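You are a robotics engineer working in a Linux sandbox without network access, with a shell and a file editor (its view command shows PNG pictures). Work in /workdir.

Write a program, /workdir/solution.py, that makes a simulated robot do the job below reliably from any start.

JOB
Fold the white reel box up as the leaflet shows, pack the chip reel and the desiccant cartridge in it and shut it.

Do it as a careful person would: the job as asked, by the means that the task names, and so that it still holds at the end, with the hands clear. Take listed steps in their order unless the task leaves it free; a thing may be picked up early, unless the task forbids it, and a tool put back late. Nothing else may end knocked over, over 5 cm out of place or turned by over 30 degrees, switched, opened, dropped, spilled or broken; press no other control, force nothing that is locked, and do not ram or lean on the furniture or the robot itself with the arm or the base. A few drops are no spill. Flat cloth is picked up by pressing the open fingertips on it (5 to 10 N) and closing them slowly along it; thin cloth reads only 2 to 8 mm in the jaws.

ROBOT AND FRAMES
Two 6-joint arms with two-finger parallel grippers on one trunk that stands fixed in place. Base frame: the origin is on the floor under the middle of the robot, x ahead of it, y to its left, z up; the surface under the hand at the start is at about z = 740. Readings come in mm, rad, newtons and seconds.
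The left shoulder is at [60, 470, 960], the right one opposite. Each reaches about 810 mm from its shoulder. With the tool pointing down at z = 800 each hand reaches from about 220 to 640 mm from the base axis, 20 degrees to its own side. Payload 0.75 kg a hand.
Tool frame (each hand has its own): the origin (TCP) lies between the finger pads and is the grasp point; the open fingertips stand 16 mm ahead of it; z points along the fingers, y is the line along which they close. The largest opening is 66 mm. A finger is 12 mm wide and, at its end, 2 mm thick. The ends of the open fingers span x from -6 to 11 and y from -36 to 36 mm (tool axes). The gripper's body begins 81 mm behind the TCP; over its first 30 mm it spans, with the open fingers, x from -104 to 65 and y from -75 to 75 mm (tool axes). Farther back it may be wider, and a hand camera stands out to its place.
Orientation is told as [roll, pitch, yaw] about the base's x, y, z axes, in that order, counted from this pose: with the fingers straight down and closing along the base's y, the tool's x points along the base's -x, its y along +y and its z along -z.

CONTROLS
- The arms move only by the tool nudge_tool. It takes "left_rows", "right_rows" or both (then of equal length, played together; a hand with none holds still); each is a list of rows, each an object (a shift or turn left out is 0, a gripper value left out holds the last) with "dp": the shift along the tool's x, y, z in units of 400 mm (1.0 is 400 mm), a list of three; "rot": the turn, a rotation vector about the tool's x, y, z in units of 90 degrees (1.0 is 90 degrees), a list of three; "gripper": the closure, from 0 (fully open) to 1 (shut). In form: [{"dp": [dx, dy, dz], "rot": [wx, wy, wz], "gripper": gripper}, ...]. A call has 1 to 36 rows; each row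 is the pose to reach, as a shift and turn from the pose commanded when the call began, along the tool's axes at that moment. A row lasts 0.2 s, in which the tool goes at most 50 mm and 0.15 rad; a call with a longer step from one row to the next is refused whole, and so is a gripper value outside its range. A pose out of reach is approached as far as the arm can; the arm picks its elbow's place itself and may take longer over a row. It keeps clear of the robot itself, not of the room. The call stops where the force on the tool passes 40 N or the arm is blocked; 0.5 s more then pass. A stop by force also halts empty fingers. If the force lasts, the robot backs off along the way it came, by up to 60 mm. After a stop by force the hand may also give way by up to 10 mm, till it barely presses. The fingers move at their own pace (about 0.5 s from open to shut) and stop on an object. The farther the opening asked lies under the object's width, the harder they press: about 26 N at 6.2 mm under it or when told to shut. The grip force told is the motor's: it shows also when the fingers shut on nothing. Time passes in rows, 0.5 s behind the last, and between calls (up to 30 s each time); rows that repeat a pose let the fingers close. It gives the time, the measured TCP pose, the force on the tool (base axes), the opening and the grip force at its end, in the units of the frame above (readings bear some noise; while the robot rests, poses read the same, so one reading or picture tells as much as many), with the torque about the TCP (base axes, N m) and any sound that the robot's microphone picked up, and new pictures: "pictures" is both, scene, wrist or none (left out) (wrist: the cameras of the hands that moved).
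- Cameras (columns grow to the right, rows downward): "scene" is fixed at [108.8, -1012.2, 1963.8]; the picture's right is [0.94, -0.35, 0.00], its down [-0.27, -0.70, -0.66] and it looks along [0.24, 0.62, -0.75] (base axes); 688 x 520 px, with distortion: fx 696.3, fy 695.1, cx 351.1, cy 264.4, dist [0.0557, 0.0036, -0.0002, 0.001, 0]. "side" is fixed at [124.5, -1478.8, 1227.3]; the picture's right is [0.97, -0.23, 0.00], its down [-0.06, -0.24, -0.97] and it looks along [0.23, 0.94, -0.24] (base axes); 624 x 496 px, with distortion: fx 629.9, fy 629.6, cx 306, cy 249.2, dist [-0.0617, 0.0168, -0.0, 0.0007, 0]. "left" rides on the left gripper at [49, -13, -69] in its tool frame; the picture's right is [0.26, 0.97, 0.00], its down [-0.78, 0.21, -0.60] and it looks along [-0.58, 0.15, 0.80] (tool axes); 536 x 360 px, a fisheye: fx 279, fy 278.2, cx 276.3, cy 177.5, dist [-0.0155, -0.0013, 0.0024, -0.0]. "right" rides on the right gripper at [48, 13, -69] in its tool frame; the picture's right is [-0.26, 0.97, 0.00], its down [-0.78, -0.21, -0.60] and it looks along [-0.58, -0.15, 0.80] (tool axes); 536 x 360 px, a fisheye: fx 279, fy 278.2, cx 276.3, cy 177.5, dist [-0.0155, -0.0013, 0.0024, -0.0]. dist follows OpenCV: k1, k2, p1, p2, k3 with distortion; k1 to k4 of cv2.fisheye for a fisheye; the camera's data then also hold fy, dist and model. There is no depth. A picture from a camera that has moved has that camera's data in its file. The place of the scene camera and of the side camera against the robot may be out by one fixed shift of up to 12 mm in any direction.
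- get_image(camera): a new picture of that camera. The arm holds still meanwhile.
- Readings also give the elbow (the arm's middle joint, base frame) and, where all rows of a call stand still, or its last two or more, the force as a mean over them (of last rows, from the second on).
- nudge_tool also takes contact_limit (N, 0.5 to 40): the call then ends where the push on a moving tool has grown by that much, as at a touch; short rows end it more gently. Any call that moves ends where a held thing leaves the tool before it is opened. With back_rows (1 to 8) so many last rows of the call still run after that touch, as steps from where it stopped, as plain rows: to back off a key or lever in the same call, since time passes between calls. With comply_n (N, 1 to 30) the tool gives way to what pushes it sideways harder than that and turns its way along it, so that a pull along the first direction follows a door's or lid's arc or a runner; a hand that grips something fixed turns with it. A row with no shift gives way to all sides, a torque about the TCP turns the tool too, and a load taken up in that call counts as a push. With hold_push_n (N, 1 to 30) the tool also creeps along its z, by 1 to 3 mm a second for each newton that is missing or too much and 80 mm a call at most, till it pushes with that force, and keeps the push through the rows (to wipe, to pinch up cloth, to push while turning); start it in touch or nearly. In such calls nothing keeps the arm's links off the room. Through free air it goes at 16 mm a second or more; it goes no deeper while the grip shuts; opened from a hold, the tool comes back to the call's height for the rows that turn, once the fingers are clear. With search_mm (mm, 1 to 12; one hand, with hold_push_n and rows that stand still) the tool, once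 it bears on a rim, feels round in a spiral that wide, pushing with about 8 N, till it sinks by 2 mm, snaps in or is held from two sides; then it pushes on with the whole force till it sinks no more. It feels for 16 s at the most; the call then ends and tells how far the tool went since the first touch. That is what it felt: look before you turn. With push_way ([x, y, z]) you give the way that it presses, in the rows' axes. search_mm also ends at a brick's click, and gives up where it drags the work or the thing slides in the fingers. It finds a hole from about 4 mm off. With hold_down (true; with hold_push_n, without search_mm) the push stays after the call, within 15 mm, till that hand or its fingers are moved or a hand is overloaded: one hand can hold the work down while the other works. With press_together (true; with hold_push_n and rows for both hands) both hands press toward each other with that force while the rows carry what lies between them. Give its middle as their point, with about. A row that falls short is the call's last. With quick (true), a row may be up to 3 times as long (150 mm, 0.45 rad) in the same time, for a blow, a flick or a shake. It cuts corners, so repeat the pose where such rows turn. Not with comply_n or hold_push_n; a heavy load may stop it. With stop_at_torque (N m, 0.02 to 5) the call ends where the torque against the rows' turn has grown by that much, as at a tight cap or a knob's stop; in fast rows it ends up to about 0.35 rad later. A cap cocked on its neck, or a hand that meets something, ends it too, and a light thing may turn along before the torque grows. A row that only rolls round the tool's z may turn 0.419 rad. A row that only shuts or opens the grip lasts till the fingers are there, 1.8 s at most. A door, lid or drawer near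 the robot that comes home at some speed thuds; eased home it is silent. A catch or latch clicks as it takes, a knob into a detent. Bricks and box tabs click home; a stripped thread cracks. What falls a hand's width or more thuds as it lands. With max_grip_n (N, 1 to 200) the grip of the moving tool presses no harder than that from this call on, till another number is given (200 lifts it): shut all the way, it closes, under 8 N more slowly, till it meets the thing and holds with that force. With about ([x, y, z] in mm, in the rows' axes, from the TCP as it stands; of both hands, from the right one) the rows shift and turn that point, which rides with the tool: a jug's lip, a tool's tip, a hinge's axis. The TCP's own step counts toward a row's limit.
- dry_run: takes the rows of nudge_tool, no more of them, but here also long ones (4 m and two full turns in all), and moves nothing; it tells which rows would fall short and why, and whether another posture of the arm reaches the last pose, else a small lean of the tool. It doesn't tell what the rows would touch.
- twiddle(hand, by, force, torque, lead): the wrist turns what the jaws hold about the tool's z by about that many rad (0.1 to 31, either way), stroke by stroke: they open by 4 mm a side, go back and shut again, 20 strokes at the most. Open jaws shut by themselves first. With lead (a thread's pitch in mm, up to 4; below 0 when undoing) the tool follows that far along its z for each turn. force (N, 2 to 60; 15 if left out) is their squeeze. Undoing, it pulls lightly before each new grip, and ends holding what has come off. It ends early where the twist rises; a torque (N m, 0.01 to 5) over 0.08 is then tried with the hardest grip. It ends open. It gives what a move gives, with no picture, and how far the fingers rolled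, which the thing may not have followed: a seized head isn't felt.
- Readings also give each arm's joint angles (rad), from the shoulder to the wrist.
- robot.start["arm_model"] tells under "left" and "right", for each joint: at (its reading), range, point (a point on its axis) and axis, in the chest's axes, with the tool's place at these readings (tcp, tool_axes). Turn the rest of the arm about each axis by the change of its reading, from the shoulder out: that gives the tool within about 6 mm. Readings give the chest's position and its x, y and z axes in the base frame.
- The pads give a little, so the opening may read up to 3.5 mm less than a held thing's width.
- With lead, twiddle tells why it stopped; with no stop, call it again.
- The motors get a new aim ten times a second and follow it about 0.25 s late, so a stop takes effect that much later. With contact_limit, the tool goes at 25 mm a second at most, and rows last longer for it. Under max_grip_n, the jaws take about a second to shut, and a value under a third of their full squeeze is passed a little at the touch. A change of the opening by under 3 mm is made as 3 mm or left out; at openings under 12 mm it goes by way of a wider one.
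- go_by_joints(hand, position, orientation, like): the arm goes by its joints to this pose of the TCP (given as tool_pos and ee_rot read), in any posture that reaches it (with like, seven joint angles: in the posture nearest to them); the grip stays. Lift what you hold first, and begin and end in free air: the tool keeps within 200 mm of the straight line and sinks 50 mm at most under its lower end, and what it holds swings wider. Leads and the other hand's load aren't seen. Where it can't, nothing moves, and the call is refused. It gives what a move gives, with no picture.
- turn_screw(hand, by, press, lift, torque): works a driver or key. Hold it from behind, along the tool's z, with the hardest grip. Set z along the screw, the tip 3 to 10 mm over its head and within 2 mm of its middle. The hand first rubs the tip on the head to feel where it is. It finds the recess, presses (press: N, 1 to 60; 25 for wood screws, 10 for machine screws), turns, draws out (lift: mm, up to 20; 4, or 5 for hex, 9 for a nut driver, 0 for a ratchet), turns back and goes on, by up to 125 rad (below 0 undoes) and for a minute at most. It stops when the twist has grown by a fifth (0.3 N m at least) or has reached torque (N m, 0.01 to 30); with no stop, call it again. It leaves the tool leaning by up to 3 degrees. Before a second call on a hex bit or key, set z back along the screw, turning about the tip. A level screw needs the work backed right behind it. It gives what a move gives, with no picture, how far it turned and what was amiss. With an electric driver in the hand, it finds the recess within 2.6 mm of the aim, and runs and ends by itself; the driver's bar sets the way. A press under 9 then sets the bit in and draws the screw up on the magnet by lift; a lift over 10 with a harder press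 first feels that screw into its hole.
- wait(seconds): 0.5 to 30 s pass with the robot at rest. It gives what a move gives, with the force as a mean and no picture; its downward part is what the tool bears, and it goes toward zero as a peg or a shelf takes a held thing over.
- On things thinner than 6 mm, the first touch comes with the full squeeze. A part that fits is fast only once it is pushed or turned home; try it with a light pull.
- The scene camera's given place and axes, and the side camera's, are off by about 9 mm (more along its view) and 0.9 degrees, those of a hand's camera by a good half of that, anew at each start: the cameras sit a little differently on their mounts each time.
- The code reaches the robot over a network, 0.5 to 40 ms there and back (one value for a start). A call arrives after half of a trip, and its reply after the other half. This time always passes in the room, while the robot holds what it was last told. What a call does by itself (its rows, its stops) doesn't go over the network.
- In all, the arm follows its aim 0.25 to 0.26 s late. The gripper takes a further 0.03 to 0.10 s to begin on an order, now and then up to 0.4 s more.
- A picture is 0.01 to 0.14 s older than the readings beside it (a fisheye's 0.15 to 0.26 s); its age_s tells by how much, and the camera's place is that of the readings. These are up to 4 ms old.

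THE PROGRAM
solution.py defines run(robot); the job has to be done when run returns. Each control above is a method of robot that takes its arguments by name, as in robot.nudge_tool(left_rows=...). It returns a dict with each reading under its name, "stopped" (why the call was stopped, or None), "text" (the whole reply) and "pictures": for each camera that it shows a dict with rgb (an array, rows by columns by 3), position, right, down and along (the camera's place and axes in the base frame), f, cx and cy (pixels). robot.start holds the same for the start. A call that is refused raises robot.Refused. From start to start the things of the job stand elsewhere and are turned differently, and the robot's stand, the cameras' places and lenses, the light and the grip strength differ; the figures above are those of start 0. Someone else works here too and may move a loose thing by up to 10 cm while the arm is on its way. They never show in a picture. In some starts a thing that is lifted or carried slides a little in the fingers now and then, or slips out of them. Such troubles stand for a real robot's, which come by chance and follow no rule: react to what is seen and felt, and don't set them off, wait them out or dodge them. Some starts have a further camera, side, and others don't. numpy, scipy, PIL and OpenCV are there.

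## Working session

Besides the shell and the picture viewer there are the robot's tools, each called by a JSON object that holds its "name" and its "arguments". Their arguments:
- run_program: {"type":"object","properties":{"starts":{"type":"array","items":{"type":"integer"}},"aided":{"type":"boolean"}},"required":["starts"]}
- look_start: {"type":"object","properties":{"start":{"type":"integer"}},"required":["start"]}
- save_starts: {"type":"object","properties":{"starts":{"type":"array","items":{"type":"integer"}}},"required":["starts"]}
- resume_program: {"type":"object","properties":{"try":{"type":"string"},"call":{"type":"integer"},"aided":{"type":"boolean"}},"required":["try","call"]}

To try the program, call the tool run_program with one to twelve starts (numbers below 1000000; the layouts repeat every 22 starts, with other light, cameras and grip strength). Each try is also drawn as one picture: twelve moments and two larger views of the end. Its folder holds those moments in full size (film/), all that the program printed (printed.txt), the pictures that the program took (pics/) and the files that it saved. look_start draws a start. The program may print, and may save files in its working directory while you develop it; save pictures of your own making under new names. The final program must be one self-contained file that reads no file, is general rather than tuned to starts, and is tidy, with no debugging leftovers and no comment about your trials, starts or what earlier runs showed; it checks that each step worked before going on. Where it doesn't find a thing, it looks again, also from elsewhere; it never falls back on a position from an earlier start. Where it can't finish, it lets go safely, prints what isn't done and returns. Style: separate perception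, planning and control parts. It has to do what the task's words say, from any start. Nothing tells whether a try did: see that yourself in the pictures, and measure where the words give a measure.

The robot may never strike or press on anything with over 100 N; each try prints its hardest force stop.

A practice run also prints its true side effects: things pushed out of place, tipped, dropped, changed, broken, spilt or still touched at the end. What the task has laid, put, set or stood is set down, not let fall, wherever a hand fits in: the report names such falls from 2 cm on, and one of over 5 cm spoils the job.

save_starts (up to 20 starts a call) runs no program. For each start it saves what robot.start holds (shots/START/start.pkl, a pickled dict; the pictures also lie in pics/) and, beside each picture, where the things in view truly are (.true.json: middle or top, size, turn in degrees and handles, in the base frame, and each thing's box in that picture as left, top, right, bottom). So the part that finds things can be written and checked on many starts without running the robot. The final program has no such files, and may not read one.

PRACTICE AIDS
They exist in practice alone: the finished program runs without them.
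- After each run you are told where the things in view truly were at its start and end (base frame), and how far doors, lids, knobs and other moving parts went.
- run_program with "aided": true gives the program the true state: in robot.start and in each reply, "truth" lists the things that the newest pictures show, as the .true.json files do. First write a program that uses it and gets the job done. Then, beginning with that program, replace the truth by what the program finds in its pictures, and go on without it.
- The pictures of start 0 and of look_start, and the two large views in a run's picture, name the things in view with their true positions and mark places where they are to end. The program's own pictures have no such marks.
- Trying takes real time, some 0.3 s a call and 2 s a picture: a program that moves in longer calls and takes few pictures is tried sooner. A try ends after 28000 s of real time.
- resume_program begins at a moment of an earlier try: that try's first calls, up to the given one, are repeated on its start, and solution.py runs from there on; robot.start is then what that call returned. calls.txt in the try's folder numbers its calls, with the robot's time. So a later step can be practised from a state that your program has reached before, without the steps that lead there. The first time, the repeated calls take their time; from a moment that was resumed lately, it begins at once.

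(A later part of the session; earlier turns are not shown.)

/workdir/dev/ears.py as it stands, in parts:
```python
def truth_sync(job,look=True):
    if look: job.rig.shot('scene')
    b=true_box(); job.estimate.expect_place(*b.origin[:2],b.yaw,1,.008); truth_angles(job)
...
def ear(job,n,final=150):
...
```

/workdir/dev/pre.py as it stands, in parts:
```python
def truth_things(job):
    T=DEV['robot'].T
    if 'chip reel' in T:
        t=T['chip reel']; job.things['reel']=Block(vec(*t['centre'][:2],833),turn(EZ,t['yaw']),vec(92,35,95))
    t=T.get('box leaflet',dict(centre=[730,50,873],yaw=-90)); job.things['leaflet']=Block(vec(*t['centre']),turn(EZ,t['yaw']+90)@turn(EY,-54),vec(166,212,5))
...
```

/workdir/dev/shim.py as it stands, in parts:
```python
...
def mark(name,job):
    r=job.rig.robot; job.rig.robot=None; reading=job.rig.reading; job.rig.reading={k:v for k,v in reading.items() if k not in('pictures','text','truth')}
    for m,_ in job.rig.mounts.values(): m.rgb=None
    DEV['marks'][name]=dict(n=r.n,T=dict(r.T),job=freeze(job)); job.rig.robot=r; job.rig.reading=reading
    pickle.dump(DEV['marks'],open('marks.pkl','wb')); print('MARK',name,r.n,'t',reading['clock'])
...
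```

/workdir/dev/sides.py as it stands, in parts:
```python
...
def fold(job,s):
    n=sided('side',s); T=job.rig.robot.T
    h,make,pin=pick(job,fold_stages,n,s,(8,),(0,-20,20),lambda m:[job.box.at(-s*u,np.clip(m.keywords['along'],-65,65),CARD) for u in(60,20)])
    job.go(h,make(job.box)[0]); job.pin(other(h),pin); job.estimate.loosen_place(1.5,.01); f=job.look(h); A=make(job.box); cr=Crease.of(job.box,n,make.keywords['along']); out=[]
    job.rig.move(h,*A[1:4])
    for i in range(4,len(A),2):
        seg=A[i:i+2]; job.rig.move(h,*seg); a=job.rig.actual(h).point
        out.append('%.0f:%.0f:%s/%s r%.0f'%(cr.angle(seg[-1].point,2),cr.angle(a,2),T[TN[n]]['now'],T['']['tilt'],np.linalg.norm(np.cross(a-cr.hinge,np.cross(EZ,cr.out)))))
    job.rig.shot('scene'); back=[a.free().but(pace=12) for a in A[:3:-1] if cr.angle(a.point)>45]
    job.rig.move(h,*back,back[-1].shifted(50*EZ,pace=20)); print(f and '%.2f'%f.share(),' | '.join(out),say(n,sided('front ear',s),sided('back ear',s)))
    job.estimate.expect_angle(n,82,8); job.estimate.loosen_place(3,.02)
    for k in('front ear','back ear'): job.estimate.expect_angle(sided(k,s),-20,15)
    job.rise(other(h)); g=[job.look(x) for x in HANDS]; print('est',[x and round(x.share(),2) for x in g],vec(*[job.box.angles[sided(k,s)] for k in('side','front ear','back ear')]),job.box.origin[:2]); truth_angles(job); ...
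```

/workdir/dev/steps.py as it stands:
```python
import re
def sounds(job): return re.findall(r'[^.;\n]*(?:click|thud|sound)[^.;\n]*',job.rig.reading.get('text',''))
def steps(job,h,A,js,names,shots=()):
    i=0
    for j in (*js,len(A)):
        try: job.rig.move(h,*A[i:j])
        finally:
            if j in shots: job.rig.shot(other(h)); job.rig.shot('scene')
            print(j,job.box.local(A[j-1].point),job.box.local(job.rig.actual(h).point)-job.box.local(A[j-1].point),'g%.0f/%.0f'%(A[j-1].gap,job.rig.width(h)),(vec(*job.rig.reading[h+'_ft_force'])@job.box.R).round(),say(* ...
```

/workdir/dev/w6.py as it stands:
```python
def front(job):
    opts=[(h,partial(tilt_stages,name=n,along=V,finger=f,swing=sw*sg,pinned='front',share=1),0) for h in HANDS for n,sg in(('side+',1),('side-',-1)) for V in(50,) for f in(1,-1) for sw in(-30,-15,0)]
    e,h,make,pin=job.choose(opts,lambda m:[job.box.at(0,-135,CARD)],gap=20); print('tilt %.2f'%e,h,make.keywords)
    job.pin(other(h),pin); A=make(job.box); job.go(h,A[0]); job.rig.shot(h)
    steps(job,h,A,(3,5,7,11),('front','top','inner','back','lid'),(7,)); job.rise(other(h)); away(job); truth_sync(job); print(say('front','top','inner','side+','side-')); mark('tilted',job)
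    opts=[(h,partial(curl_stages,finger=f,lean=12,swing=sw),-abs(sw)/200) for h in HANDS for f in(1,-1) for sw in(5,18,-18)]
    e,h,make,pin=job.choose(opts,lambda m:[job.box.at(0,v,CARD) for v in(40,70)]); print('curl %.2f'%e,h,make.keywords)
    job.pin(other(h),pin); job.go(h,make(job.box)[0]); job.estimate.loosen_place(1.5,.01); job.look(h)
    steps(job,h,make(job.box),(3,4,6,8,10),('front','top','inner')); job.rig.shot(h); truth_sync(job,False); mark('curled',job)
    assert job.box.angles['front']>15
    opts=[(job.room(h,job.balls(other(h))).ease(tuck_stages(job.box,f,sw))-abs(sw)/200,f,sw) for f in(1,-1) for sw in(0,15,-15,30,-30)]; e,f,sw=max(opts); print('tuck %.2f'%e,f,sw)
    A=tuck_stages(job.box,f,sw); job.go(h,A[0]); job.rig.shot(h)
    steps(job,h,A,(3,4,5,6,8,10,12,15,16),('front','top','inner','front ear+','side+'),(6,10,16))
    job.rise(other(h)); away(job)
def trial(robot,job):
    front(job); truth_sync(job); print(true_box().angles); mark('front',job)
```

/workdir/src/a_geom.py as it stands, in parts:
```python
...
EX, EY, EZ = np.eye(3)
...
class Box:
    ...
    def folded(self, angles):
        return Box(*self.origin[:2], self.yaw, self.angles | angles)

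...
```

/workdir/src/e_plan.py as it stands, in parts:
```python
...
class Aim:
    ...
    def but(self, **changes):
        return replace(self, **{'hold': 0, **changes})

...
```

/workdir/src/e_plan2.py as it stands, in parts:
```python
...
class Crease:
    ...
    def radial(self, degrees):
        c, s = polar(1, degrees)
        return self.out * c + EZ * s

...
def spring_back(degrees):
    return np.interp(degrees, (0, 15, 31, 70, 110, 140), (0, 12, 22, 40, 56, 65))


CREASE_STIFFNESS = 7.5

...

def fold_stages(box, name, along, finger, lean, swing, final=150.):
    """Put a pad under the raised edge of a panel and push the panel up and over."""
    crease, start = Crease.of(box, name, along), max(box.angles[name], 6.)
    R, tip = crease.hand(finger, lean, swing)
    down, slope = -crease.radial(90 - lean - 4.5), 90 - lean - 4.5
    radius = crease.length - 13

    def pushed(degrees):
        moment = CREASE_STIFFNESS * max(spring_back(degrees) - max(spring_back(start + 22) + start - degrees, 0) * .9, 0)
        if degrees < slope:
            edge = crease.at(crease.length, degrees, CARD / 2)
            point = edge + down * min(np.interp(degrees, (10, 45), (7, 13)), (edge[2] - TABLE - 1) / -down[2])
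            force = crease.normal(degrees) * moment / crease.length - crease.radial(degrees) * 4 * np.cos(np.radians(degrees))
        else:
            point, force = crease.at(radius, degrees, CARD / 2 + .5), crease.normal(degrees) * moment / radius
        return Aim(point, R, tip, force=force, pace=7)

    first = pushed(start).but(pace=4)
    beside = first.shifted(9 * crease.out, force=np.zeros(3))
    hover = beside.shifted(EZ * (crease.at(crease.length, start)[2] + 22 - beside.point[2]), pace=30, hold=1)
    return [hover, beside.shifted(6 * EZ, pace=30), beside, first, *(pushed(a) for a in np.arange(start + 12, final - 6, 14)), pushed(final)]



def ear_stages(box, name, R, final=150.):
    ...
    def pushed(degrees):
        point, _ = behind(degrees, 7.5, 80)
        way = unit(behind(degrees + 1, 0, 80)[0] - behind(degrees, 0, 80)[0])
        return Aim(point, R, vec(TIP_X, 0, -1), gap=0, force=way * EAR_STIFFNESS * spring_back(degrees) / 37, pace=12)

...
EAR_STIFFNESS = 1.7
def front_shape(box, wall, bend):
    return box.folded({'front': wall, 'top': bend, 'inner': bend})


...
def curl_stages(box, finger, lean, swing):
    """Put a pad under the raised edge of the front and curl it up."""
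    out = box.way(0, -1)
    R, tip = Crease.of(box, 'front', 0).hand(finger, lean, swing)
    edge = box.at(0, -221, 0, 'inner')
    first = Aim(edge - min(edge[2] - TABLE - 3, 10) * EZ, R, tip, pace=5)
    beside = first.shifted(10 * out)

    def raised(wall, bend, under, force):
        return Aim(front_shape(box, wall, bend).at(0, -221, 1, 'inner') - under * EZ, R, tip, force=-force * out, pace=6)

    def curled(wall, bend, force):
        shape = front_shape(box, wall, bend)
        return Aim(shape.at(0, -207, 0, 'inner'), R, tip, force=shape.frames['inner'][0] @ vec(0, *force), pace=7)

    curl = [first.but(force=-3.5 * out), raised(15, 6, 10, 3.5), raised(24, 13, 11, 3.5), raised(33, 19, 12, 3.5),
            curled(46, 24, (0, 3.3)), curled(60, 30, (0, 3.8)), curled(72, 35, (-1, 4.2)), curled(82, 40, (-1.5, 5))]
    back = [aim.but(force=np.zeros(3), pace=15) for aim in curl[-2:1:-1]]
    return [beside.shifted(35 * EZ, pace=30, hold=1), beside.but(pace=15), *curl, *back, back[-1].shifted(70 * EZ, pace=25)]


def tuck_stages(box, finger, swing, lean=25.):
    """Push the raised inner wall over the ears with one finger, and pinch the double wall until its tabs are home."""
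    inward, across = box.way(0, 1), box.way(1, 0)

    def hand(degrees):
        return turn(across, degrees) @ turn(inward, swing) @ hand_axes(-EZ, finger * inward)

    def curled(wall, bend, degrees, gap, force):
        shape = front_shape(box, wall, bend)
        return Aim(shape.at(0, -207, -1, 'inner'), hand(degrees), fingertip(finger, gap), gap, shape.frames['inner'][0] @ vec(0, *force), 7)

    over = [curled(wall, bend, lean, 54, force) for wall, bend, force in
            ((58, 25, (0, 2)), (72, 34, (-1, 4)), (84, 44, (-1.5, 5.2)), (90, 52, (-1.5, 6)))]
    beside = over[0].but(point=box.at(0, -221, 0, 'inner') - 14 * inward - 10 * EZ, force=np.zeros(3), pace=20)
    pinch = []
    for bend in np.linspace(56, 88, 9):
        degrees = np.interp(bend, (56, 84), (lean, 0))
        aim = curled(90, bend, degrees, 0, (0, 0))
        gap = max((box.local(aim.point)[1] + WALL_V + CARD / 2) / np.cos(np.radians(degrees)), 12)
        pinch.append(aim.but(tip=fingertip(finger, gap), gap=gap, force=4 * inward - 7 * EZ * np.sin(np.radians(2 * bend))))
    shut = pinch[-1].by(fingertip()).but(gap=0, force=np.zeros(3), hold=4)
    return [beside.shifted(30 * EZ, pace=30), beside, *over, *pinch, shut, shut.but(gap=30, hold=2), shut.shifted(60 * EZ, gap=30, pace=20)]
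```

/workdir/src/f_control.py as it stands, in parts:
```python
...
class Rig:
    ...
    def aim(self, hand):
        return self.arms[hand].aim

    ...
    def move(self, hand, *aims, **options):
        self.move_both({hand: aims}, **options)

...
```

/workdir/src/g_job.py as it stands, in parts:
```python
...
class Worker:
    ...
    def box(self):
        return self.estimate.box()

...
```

```bash
cd /workdir
python3 - <<'E'
s=open('src/e_plan2.py').read()
s=s.replace("moment = CREASE_STIFFNESS * max(spring_back(degrees) - max(spring_back(start + 22) + start - degrees, 0) * .9, 0)","moment = CREASE_MOMENT * min((degrees - start) / 18, 1)")
s=s.replace("CREASE_STIFFNESS = 7.5","CREASE_MOMENT = 150.")
s=s.replace("- crease.radial(degrees) * 4 * np.cos(np.radians(degrees))","- crease.radial(degrees) * 4 * np.cos(np.radians(degrees))")
s=s.replace("finger, lean, swing, final=150.):","finger, lean, swing, final=163.):")
s=s.replace("force=way * EAR_STIFFNESS * spring_back(degrees) / 37","force=way * 1.2")
a=s.index("    curl = [first.but(force=-3.5"); b=s.index("    back = [aim.but(force=np.zeros(3), pace=15)")
s=s[:a]+'''    curl = [first.but(force=-3 * out), raised(20, 4, 10, 3), raised(33, 7, 11, 3), raised(46, 8, 12, 2.5),
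            curled(66, 8, (0, 1.6)), curled(88, 8, (0, 1.6)), curled(91, 25, (0, 3.5)), curled(91, 45, (0, 3.5))]
'''+s[b:]
s=s.replace("""    return box.folded({'front': wall, 'top': bend, 'inner': bend})""","""    inner = np.interp(bend, (0, 15, 55, 90), (0, 14, 18, 85))
    return box.folded({'front': wall, 'top': 2 * bend - inner, 'inner': inner})""")
s=s.replace("((58, 25, (0, 2)), (72, 34, (-1, 4)), (84, 44, (-1.5, 5.2)), (90, 52, (-1.5, 6)))]","((70, 20, (0, 1)), (88, 26, (0, 2.5)), (91, 38, (0, 3.5)), (90, 48, (0, 3.5)))]")
s=s.replace("for bend in np.linspace(56, 88, 9):","for bend in np.linspace(53, 88, 9):").replace("force=4 * inward - 7 * EZ * np.sin(np.radians(2 * bend))","force=2 * inward - 4 * EZ * np.sin(np.radians(2 * bend))")
open('src/e_plan2.py','w').write(s)
s=open('dev/steps.py').read()
s=s.replace("        finally:","        except Stopped as e:\n            print(e)\n            if 'held' not in str(e): raise\n            job.rig.move(h,A[j-1])\n        finally:")
open('dev/steps.py','w').write(s)
s=open('dev/w6.py').read()
s=s.replace("def trial(robot,job):\n","def trial(robot,job):\n    truth_things(job); fold(job,1); fold(job,-1); truth_sync(job); mark('sides',job)\n    for n in('front ear+','front ear-','back ear+','back ear-'): ear(job,n)\n    truth_sync(job); mark('ears',job)\n")
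s=s.replace("steps(job,h,A,(3,5,7,11),('front','top','inner','back','lid'),(7,))","job.rig.move(h,*A)").replace("(3,4,6,8,10),","(6,8,9,10),").replace("(3,4,5,6,8,10,12,15,16)","(4,6,8,10,12,15,16)")
open('dev/w6.py','w').write(s)
s=open('dev/sides.py').read()
s=s.replace("for i in range(4,len(A),2):\n        seg=A[i:i+2]","for i in range(4,len(A),4):\n        seg=A[i:i+4]")
open('dev/sides.py','w').write(s)
E
dev/mk "pre sides ears steps w6" 026_start17 rolled; python3 dev/fake.py 17 2>&1 | cut -c1-100 | grep -E "stages|tilt|curl|tuck|Err|line"
```

```text
call 54
fold_stages side+ 0.29 right [-85, -1, 8, 20]
fold_stages side- -0.19 left [0, 1, 8, -20]
  File "solution.py", line 1320, in run
  File "solution.py", line 1416, in trial
  File "solution.py", line 1363, in fold
    h,make,pin=pick(job,fold_stages,n,s,(8,),(0,-20,20),lambda m:[job.box.at(-s*u,np.clip(m.keywords
  File "solution.py", line 1348, in pick
```

{"name": "resume_program", "arguments": {"try": "026_start17", "call": 54, "aided": true}}

```text
start 17: the program ran to its end; ended at 255 s after 82 calls; force stops 1, the hardest at 48 N; side effects: ship box is still touched; ship box left back ear is still touched; picture: runs/034_start17/film.png
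truly, at the start (base frame, mm): white reel box middle [413.0, 61.0, 741.0], turned -21.0 degrees; chip reel middle [626.0, -257.0, 835.0], turned 32.0 degrees; white reel box inside top [414.0, 63.0, 743.0], turned -21.0 degrees; desiccant cartridge middle [373.0, 518.0, 748.0], turned 145.0 degrees; white reel box left back ear middle [339.0, 236.0, 741.0], turned to 0.0 degrees (shut 90.0, open 0.0); white reel box back wall middle [462.0, 189.0, 741.0], turned to -0.0 degrees (shut 90.0, open 0.0); white reel box left side middle [290.0, 108.0, 741.0], turned to 0.0 degrees (shut 90.0, open 0.0); white reel box left lid wing middle [396.0, 360.0, 741.0], turned to 0.0 degrees (shut 90.0, open 0.0); white reel box lid middle [509.0, 312.0, 741.0], turned to 0.0 degrees (shut 90.0, open 0.0); white reel box right back ear middle [585.0, 142.0, 741.0], turned to 0.0 degrees (shut 90.0, open 0.0); white reel box right side middle [537.0, 14.0, 741.0], turned to 0.0 degrees (shut 90.0, open 0.0); white reel box left front ear middle [241.0, -20.0, 741.0], turned to -0.0 degrees (shut 90.0, open 0.0); white reel box right lid wing middle [625.0, 272.0, 741.0], turned to 0.0 degrees (shut 90.0, open 0.0); white reel box front wall middle [364.0, -67.0, 741.0], turned to -0.0 degrees (shut 90.0, open 0.0); white reel box lid flap middle [555.0, 432.0, 741.0], turned to 0.0 degrees (shut 90.0, open 0.0); white reel box wall top middle [354.0, -94.0, 741.0], turned to -0.0 degrees (shut 90.0, open 0.0)
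truly, at the end (base frame, mm): white reel box middle [374.0, 30.0, 741.0], turned -25.0 degrees; chip reel middle [626.0, -257.0, 835.0], turned 32.0 degrees; white reel box inside top [375.0, 32.0, 743.0], turned -25.0 degrees; desiccant cartridge middle [373.0, 518.0, 748.0], turned 145.0 degrees; white reel box left back ear middle [312.0, 210.0, 742.0], turned to -0.0 degrees (shut 90.0, open 0.0); white reel box front wall middle [317.0, -95.0, 742.0], turned to 0.0 degrees (shut 90.0, open 0.0); white reel box wall top middle [304.0, -121.0, 742.0], turned to 0.0 degrees (shut 90.0, open 0.0); white reel box right front ear middle [405.0, -113.0, 774.0], turned to 71.6 degrees (shut 90.0, open 0.0); white reel box inner wall middle [293.0, -146.0, 742.0], turned to 0.0 degrees (shut 90.0, open 0.0); white reel box left lid wing middle [377.0, 329.0, 742.0], turned to 1.3 degrees (shut 90.0, open 0.0); white reel box right side middle [478.0, -18.0, 766.0], turned to 71.6 degrees (shut 90.0, open 0.0); white reel box left side middle [254.0, 86.0, 742.0], turned to 0.0 degrees (shut 90.0, open 0.0); white reel box left front ear middle [197.0, -39.0, 742.0], turned to 0.7 degrees (shut 90.0, open 0.0); white reel box back wall middle [432.0, 155.0, 741.0], turned to 0.0 degrees (shut 90.0, open 0.0); white reel box lid middle [487.0, 275.0, 741.0], turned to -0.0 degrees (shut 90.0, open 0.0); white reel box right back ear middle [535.0, 106.0, 766.0], turned to 1.1 degrees (shut 90.0, open 0.0)
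truly, parts that move: white reel box left back ear turns from 90 (shut) to 0 (open) degrees: 0 at the start, -0.2 to 0 on the way, -0 at the end; white reel box back wall turns from 90 (shut) to 0 (open) degrees: -0 at the start, -0 to 9.4 on the way, 0 at the end; white reel box left side turns from 90 (shut) to 0 (open) degrees: 0 at the start, 0 to 28.8 on the way, 0 at the end; white reel box left lid wing turns from 90 (shut) to 0 (open) degrees: 0 at the start, 0 to 2.6 on the way, 1.3 at the end; white reel box lid turns from 90 (shut) to 0 (open) degrees: 0 at the start, 0 to 0 on the way, -0 at the end; white reel box right back ear turns from 90 (shut) to 0 (open) degrees: 0 at the start, -7.1 to 12.4 on the way, 1.1 at the end; white reel box right side turns from 90 (shut) to 0 (open) degrees: 0 at the start, 0 to 138.7 on the way, 71.6 at the end; white reel box left front ear turns from 90 (shut) to 0 (open) degrees: -0 at the start, -0 to 0.8 on the way, 0.7 at the end
fold_stages side+ 0.29 right [-85, -1, 8, 20]
0.96 60:48:53.7/0 r43 | 120:100:100.2/0 r41 | 163:139:138.7/0 r31 [412 53 y-23 side+=71.4 front ear+=-0.5 back ear+=-0.5]
est [np.float64(0.67), np.float64(0.89)] [71.4 -2.  -0.9] [410.9  52.3]
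fold_stages side- -0.02 left [85, 1, 8, -20]
0.96 62:70:10.1/0 r37 | 121:128:10.1/0 r41 | 163:167:10.1/0 r38 [429 45 y-23 side-=10.1 front ear-=0.5 back ear-=-0.0]
est [np.float64(0.75), np.float64(0.6)] [ 80.4 -20.  -25.3] [425.2  45.5]
MARK sides 89 t 159.6
front ear+ 0.78 right ['62.0/87.5(2,3,13)', '114.7/74.0(3,4,14)', '144.0/63.0(4,2,14)'] [429 45 y-24 front ear+=71.8 side+=62.7]
front ear- -0.26 right ['0.8/11.9(4,5,13)', '0.8/11.9(0,6,13)', '0.8/11.9(-3,5,14)'] [431 45 y-23 front ear-=0.8 side-=11.9]
back ear+ -0.03 left ['12.4/87.3(1,1,4)', '7.5/79.8(3,-2,4)', '0.8/69.4(2,-0,1)'] [374 30 y-25 back ear+=1.1 side+=71.6]
                                  ~~~^^^^^^^
  File "solution.py", line 1386, in ear
    job.rig.move(h,*seg); out.append('%s/%s(%.0f,%.0f,%.0f)'%(T[TN[n]]['now'],T[TN[PANELS[n][0]]]['now'],*(job.box.local(job.rig.actual(h).point)-job.box.local(seg[-1].point))))
    ~~~~~~~~~~~~^^^^^^^^
  File "solution.py", line 1085, in move
    self.move_both({hand: aims}, **options)
    ~~~~~~~~~~~~~~^^^^^^^^^^^^^^^^^^^^^^^^^
  File "solution.py", line 1099, in move_both
    self._play(commands, options)
    ~~~~~~~~~~^^^^^^^^^^^^^^^^^^^
  File "solution.py", line 1305, in _play
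    _play0(s,commands,options)
    ~~~~~~^^^^^^^^^^^^^^^^^^^^
  File "solution.py", line 1132, in _play
    raise Stopped(self.reading['stopped'])
<run_path>.Stopped: stopped in row 3 (left hand): the force on the tool passed its limit at 48 N (the readings are from after the stop); the commanded pose is now the measured one
```

```bash
cd /workdir && ls -la . src dev && wc -l src/* dev/*.py
```

```text
.:
total 184
drwxr-xr-x 10 agent agent   4096 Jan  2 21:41 .
drwxr-xr-x 22 root  root    4096 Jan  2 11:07 ..
drwxr-xr-x  2 agent agent   4096 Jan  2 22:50 __pycache__
drwxr-xr-x  2 agent agent   4096 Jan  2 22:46 dev
drwxr-xr-x  2 agent agent   4096 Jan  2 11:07 pics
drwxr-xr-x 41 agent agent   4096 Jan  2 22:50 runs
drwxr-xr-x 42 agent agent   4096 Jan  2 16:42 shots
-rw-r--r--  1 agent agent 138324 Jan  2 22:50 solution.py
drwxr-xr-x  2 agent agent   4096 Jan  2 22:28 src
drwxr-xr-x  3 agent agent   4096 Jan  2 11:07 start0
drwxr-xr-x  2 agent agent   4096 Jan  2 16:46 v

dev:
total 232
drwxr-xr-x  2 agent agent 4096 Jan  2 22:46 .
drwxr-xr-x 10 agent agent 4096 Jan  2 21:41 ..
-rw-r--r--  1 agent agent 1193 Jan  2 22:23 an10.py
-rw-r--r--  1 agent agent 1535 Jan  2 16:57 an3.py
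-rw-r--r--  1 agent agent 1138 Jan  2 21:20 an4.py
-rw-r--r--  1 agent agent  709 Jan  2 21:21 an5.py
-rw-r--r--  1 agent agent  897 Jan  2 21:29 an6.py
-rw-r--r--  1 agent agent 3589 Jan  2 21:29 an7.py
-rw-r--r--  1 agent agent 2665 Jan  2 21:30 an8.py
-rw-r--r--  1 agent agent 1944 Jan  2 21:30 an9.py
-rw-r--r--  1 agent agent 3809 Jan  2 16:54 base.py
-rw-r--r--  1 agent agent 1276 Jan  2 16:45 e1.py
-rw-r--r--  1 agent agent 1537 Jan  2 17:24 e10.py
-rw-r--r--  1 agent agent 1511 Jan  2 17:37 e11.py
-rw-r--r--  1 agent agent 1657 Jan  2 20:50 e12.py
-rw-r--r--  1 agent agent 1157 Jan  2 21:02 e13.py
-rw-r--r--  1 agent agent 1380 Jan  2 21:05 e14.py
-rw-r--r--  1 agent agent 1924 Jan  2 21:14 e15.py
-rw-r--r--  1 agent agent 1641 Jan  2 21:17 e16.py
-rw-r--r--  1 agent agent 1594 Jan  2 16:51 e2.py
-rw-r--r--  1 agent agent 1020 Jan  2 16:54 e3.py
-rw-r--r--  1 agent agent 1880 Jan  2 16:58 e4.py
-rw-r--r--  1 agent agent 1967 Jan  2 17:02 e5.py
-rw-r--r--  1 agent agent 2161 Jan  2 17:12 e6.py
-rw-r--r--  1 agent agent 1751 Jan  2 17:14 e7.py
-rw-r--r--  1 agent agent 1494 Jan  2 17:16 e8.py
-rw-r--r--  1 agent agent 1080 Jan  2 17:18 e9.py
-rw-r--r--  1 agent agent 1182 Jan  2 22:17 ears.py
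-rw-r--r--  1 agent agent  988 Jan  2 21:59 f1.py
-rw-r--r--  1 agent agent 2276 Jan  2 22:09 fake.py
-rw-r--r--  1 agent agent  572 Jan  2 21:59 feas.py
-rw-r--r--  1 agent agent 1534 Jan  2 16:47 geo1.py
-rw-r--r--  1 agent agent 1492 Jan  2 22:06 lib.py
-rwxr-xr-x  1 agent agent  478 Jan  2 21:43 mk
-rwxr-xr-x  1 agent agent  132 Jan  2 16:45 mk.sh
-rwxr-xr-x  1 agent agent  374 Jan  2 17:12 mkr.sh
-rw-r--r--  1 agent agent 4356 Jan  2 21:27 model.py
-rw-r--r--  1 agent agent 7679 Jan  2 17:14 mot.py
-rw-r--r--  1 agent agent 1978 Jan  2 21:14 p0.py
-rw-r--r--  1 agent agent 1289 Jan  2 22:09 pre.py
-rw-r--r--  1 agent agent  679 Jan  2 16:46 sheet.py
-rw-r--r--  1 agent agent 3998 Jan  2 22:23 shim.py
-rw-r--r--  1 agent agent 2774 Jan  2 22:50 sides.py
-rw-r--r--  1 agent agent  696 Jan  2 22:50 steps.py
-rw-r--r--  1 agent agent  575 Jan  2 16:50 t.py
-rw-r--r--  1 agent agent 1074 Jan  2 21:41 t1.py
-rw-r--r--  1 agent agent  745 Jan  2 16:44 tv.py
-rw-r--r--  1 agent agent 5466 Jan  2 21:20 vis0.py
-rw-r--r--  1 agent agent 2370 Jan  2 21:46 w1.py
-rw-r--r--  1 agent agent 1340 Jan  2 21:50 w2.py
-rw-r--r--  1 agent agent 1872 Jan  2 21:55 w3.py
-rw-r--r--  1 agent agent 2949 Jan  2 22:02 w4.py
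-rw-r--r--  1 agent agent 2449 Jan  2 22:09 w5.py
-rw-r--r--  1 agent agent 1732 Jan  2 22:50 w6.py
-rw-r--r--  1 agent agent 2149 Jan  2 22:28 w7.py

src:
total 76
drwxr-xr-x  2 agent agent  4096 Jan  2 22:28 .
drwxr-xr-x 10 agent agent  4096 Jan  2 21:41 ..
-rw-r--r--  1 agent agent  9945 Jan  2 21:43 a_geom.py
-rw-r--r--  1 agent agent 19519 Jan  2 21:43 b_vision.py
-rw-r--r--  1 agent agent  8084 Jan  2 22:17 e_plan.py
-rw-r--r--  1 agent agent  9416 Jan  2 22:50 e_plan2.py
-rw-r--r--  1 agent agent  7446 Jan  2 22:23 f_control.py
-rw-r--r--  1 agent agent  4818 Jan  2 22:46 g_job.py
   262 src/a_geom.py
   391 src/b_vision.py
   171 src/e_plan.py
   184 src/e_plan2.py
   153 src/f_control.py
    99 src/g_job.py
    12 dev/an10.py
    22 dev/an3.py
    17 dev/an4.py
    12 dev/an5.py
    14 dev/an6.py
    53 dev/an7.py
    35 dev/an8.py
    29 dev/an9.py
    71 dev/base.py
    18 dev/e1.py
    21 dev/e10.py
    21 dev/e11.py
    29 dev/e12.py
    21 dev/e13.py
    19 dev/e14.py
    31 dev/e15.py
    23 dev/e16.py
    27 dev/e2.py
    18 dev/e3.py
    35 dev/e4.py
    35 dev/e5.py
    36 dev/e6.py
    27 dev/e7.py
    24 dev/e8.py
    16 dev/e9.py
    14 dev/ears.py
    11 dev/f1.py
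    37 dev/fake.py
    11 dev/feas.py
    26 dev/geo1.py
    22 dev/lib.py
    68 dev/model.py
   137 dev/mot.py
    32 dev/p0.py
    20 dev/pre.py
    10 dev/sheet.py
    62 dev/shim.py
    30 dev/sides.py
    13 dev/steps.py
    12 dev/t.py
    11 dev/t1.py
    12 dev/tv.py
    76 dev/vis0.py
    31 dev/w1.py
    18 dev/w2.py
    22 dev/w3.py
    33 dev/w4.py
    29 dev/w5.py
    19 dev/w6.py
    25 dev/w7.py
  2707 total
```

```bash
cd /workdir && cat src/a_geom.py
```

```text
"""Fold the reel box, pack the chip reel and the desiccant cartridge, and shut it.

Lengths are in mm and forces in N; angles are in rad, except hinge angles and hand attitudes (degrees).
The box frame has its origin on the table under the middle of the base, u across the box and v toward the lid.
"""
import copy
from dataclasses import dataclass, field, replace

import cv2
import numpy as np
from scipy.spatial.transform import Rotation

# ======================================================================================================
# Geometry
# ======================================================================================================

TABLE = 740.
EX, EY, EZ = np.eye(3)
HAND_DOWN = np.diag([-1., 1., -1.])


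class Failure(Exception):
    """A step could not be done."""


class Unreachable(Failure):
    """A pose is out of reach or too near to something."""


def vec(*values):
    return np.array(values, float)


def unit(v):
    v = np.asarray(v, float)
    return v / (np.linalg.norm(v, axis=-1, keepdims=True) + 1e-12)


def rot(v):
    return cv2.Rodrigues(np.asarray(v, float))[0]


def rotvec(R):
    return Rotation.from_matrix(R).as_rotvec()


def turn(axis, degrees):
    return rot(np.asarray(axis, float) * np.radians(degrees))


def polar(radius, degrees):
    return radius * np.cos(np.radians(degrees)), radius * np.sin(np.radians(degrees))


def wrap(angle):
    return (angle + np.pi) % (2 * np.pi) - np.pi


def twist(axis, point):
    """Angular and linear velocity of a unit turn about an axis through a point."""
    return np.r_[axis, np.cross(point, axis)]


def slide(axis):
    return np.r_[0., 0., 0., axis]


def hand_axes(along, closing):
    """Tool axes with the fingers pointing along one direction and closing as nearly as may be along another."""
    z = unit(along)
    y = unit(closing - z * (z @ closing))
    return np.stack([np.cross(y, z), y, z], 1)


def inside(outline, points):
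    a = np.asarray(outline, float)
    b = np.roll(a, -1, 0)
    x, y = points[..., 0, None], points[..., 1, None]
    crossing = a[:, 0] + (y - a[:, 1]) * (b[:, 0] - a[:, 0]) / (b[:, 1] - a[:, 1] + 1e-9)
    return (((a[:, 1] > y) != (b[:, 1] > y)) & (x < crossing)).sum(-1) % 2 == 1


# ======================================================================================================
# Models: the arms
# ======================================================================================================

HANDS = ('left', 'right')
SHOULDER = {'left': vec(60, 470, 960), 'right': vec(60, -470, 960)}
UPPER_ARM, FOREARM, WRIST, ELBOW_OFFSET = 305.94, 300., 199.75, 0.1974
SHOULDER_LIMIT, ROLL_LIMIT, PITCH_LIMIT = 1.2217, 3.054, 2.199
OPEN = 66.
TIP_X, TIP_Z, TIP_HALF_WIDTH = 3.5, 16., 5.2


def other(hand):
    return HANDS[hand == 'left']


def fingertip(finger=0, gap=OPEN, corner=0):
    """The end of a finger (-1 or 1 along the tool's y; 0 for shut jaws) in tool axes."""
    return vec(TIP_X + corner * TIP_HALF_WIDTH, finger * gap / 2, TIP_Z)


def _about_y(a):
    c, s = np.cos(a), np.sin(a)
    return np.array([[c, 0, s], [0, 1, 0], [-s, 0, c]])


def _about_z(a):
    c, s = np.cos(a), np.sin(a)
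    return np.array([[c, -s, 0], [s, c, 0], [0, 0, 1]])


class Posture:
    """Forward kinematics. Joints: waist, shoulder, elbow, forearm roll, wrist pitch, wrist roll."""

    def __init__(self, hand, q):
        waist = _about_z(q[0])
        forearm = waist @ _about_y(q[1] + q[2])
        rolled = forearm @ _about_z(q[3])
        self.R = rolled @ _about_y(q[4]) @ _about_z(q[5])
        self.shoulder = SHOULDER[hand]
        self.elbow = self.shoulder + UPPER_ARM * (waist @ _about_y(q[1] + ELBOW_OFFSET))[:, 2]
        self.wrist = self.elbow + FOREARM * forearm[:, 2]
        self.p = self.wrist + WRIST * self.R[:, 2]
        self.axes = np.array([EZ, waist[:, 1], waist[:, 1], forearm[:, 2], rolled[:, 1], self.R[:, 2]])
        self.origins = np.array([self.shoulder, self.shoulder, self.elbow, self.wrist, self.wrist, self.wrist])

    def jacobian(self, point):
        """Velocity of a point of the hand for each joint."""
        return np.cross(self.axes, point - self.origins)


def inverse(hand, p, R):
    """Joint angles for a pose of the TCP, and their margin to the limits (negative: out of reach)."""
    wrist = p - WRIST * R[:, 2] - SHOULDER[hand]
    waist, radius, distance = np.arctan2(wrist[1], wrist[0]), np.hypot(wrist[0], wrist[1]), np.linalg.norm(wrist)
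    cosine = (distance ** 2 - UPPER_ARM ** 2 - FOREARM ** 2) / (2 * UPPER_ARM * FOREARM)
    bend = np.arccos(np.clip(cosine, -1, 1))
    upper = np.arctan2(radius, wrist[2]) - np.arctan2(FOREARM * np.sin(bend), UPPER_ARM + FOREARM * np.cos(bend))
    M = (_about_z(waist) @ _about_y(upper + bend)).T @ R
    q = vec(waist, upper - ELBOW_OFFSET, bend + ELBOW_OFFSET,
            np.arctan2(M[1, 2], M[0, 2]), np.arccos(np.clip(M[2, 2], -1, 1)), np.arctan2(M[2, 1], -M[2, 0]))
    margin = min(SHOULDER_LIMIT - q[1], bend - .2 - max(cosine - 1, 0), 2.7 - bend, ROLL_LIMIT - abs(q[3]),
                 q[4] - .2, PITCH_LIMIT - q[4], ROLL_LIMIT - abs(q[5]))
    return q, margin


class Kinematics:
    """An arm with its errors: six joint offsets, a shift of its foot and two tilts of it."""
    USUAL = vec(0, 0, 0, 0, 0, 0, 0, 0, 4.5, 0, 0)
    SPREAD = vec(.015, .02, .02, .035, .025, .035, 3, 3, 3, .005, .005)

    def __init__(self, hand, errors):
        self.hand, self.offsets = hand, errors[:6]
        self.tilt = rot([errors[9], errors[10], 0])
        self.shift = SHOULDER[hand] - self.tilt @ SHOULDER[hand] + errors[6:9]

    def pose(self, q):
        posture = Posture(self.hand, q + self.offsets)
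        return self.tilt @ posture.p + self.shift, self.tilt @ posture.R

    def joints(self, p, R):
        q, margin = inverse(self.hand, self.tilt.T @ (p - self.shift), self.tilt.T @ R)
        return q - self.offsets, margin

    def twists(self, q):
        """How each error moves the hand."""
        posture = Posture(self.hand, q + self.offsets)
        return np.array([twist(a, o) for a, o in zip(posture.axes, posture.origins)]
                        + [slide(a) for a in np.eye(3)] + [twist(a, posture.shoulder) for a in (EX, EY)])


# ======================================================================================================
# Models: the box
# ======================================================================================================

CARD = 3.
SIDE_U, EAR_V, WALL_V, WALL, LID_V, FLAP_V, WING_U = 106.5, 108.2, 111.6, 51.6, 162.5, 375.6, 102.


def _mirror(outline):
    return [(-u, v) for u, v in outline][::-1]


def _symmetric(half):
    return half + _mirror(half)


_SIDE = [(SIDE_U, -EAR_V), (158.1, -EAR_V), (158.1, EAR_V), (SIDE_U, EAR_V)]
_BACK_EAR = [(109.5, EAR_V), (156.3, EAR_V), (156.3, 147.5), (146.3, 166.5), (109.5, 166.5)]
_FRONT_EAR = [(109.5, -169.5), (146.3, -169.5), (156.3, -150.5), (156.3, -EAR_V), (109.5, -EAR_V)]
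_WING = [(WING_U, 167), (113, 171.5), (124, 181.5), (136, 197), (145.5, 215), (145.5, 352), (WING_U, 369)]
_INNER = [(43, -221), (45, -224), (73, -224), (75, -221), (102, -221), (104, -169.2)]

# name: parent, a point on the crease, direction away from the crease, outline; all on the flat blank
PANELS = {
    'base': (None, None, None, _symmetric([(SIDE_U, -WALL_V), (SIDE_U, WALL_V)])),
    'side+': ('base', (SIDE_U, 0), (1, 0), _SIDE),
    'side-': ('base', (-SIDE_U, 0), (-1, 0), _mirror(_SIDE)),
    'back ear+': ('side+', (0, EAR_V), (0, 1), _BACK_EAR),
    'back ear-': ('side-', (0, EAR_V), (0, 1), _mirror(_BACK_EAR)),
    'front ear+': ('side+', (0, -EAR_V), (0, -1), _FRONT_EAR),
    'front ear-': ('side-', (0, -EAR_V), (0, -1), _mirror(_FRONT_EAR)),
    'front': ('base', (0, -WALL_V), (0, -1), _symmetric([(108, -162.7), (108, -WALL_V)])),
    'top': ('front', (0, -162.7), (0, -1), _symmetric([(104.3, -169.2), (104.3, -162.7)])),
    'inner': ('top', (0, -169.2), (0, -1), _symmetric(_INNER)),
    'back': ('base', (0, WALL_V), (0, 1), _symmetric([(108, WALL_V), (108, LID_V)])),
    'lid': ('back', (0, LID_V), (0, 1), _symmetric([(WING_U, LID_V), (WING_U, FLAP_V)])),
    'wing+': ('lid', (WING_U, 0), (1, 0), _WING),
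    'wing-': ('lid', (-WING_U, 0), (-1, 0), _mirror(_WING)),
    'flap': ('lid', (0, FLAP_V), (0, 1), _symmetric([(99, FLAP_V), (86, 418.5)])),
}
NAMES = list(PANELS)
HINGES = NAMES[1:]


def _lineage(name):
    return [name] + _lineage(PANELS[name][0]) if name else []


CARRIES = np.array([[hinge in _lineage(name) for hinge in HINGES] for name in NAMES])


def sided(name, sign):
    return name + ('+' if sign > 0 else '-')


class Box:
    """The box at one place, with its hinges at given angles."""

    def __init__(self, x, y, yaw, angles=None):
        self.origin, self.yaw, self.R = vec(x, y, TABLE), yaw, _about_z(yaw)
        self.angles = {name: 0. for name in HINGES} | (angles or {})
        self.frames, self.hinges = {'base': (self.R, self.origin)}, {}
        for name in HINGES:
            parent, point, out, _ = PANELS[name]
            R, t = self.frames[parent]
            axis, centre = vec(out[1], -out[0], 0), vec(*point, CARD / 2)
            folded = R @ turn(axis, self.angles[name])
            self.frames[name] = (folded, t + (R - folded) @ centre)
            self.hinges[name] = (R @ axis, t + R @ centre)

    def folded(self, angles):
        return Box(*self.origin[:2], self.yaw, self.angles | angles)

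    def at(self, u, v, z=0., panel='base'):
        R, t = self.frames[panel]
        return t + R @ vec(u, v, z)

    def way(self, u, v, z=0.):
        return self.R @ vec(u, v, z)

    def local(self, points):
        return (points - self.origin) @ self.R

    def place(self, points, panels):
        """Where points of the flat blank are now."""
        R, t = (np.array([self.frames[name][i] for name in NAMES])[panels] for i in (0, 1))
        return np.einsum('nij,nj->ni', R, points) + t
```

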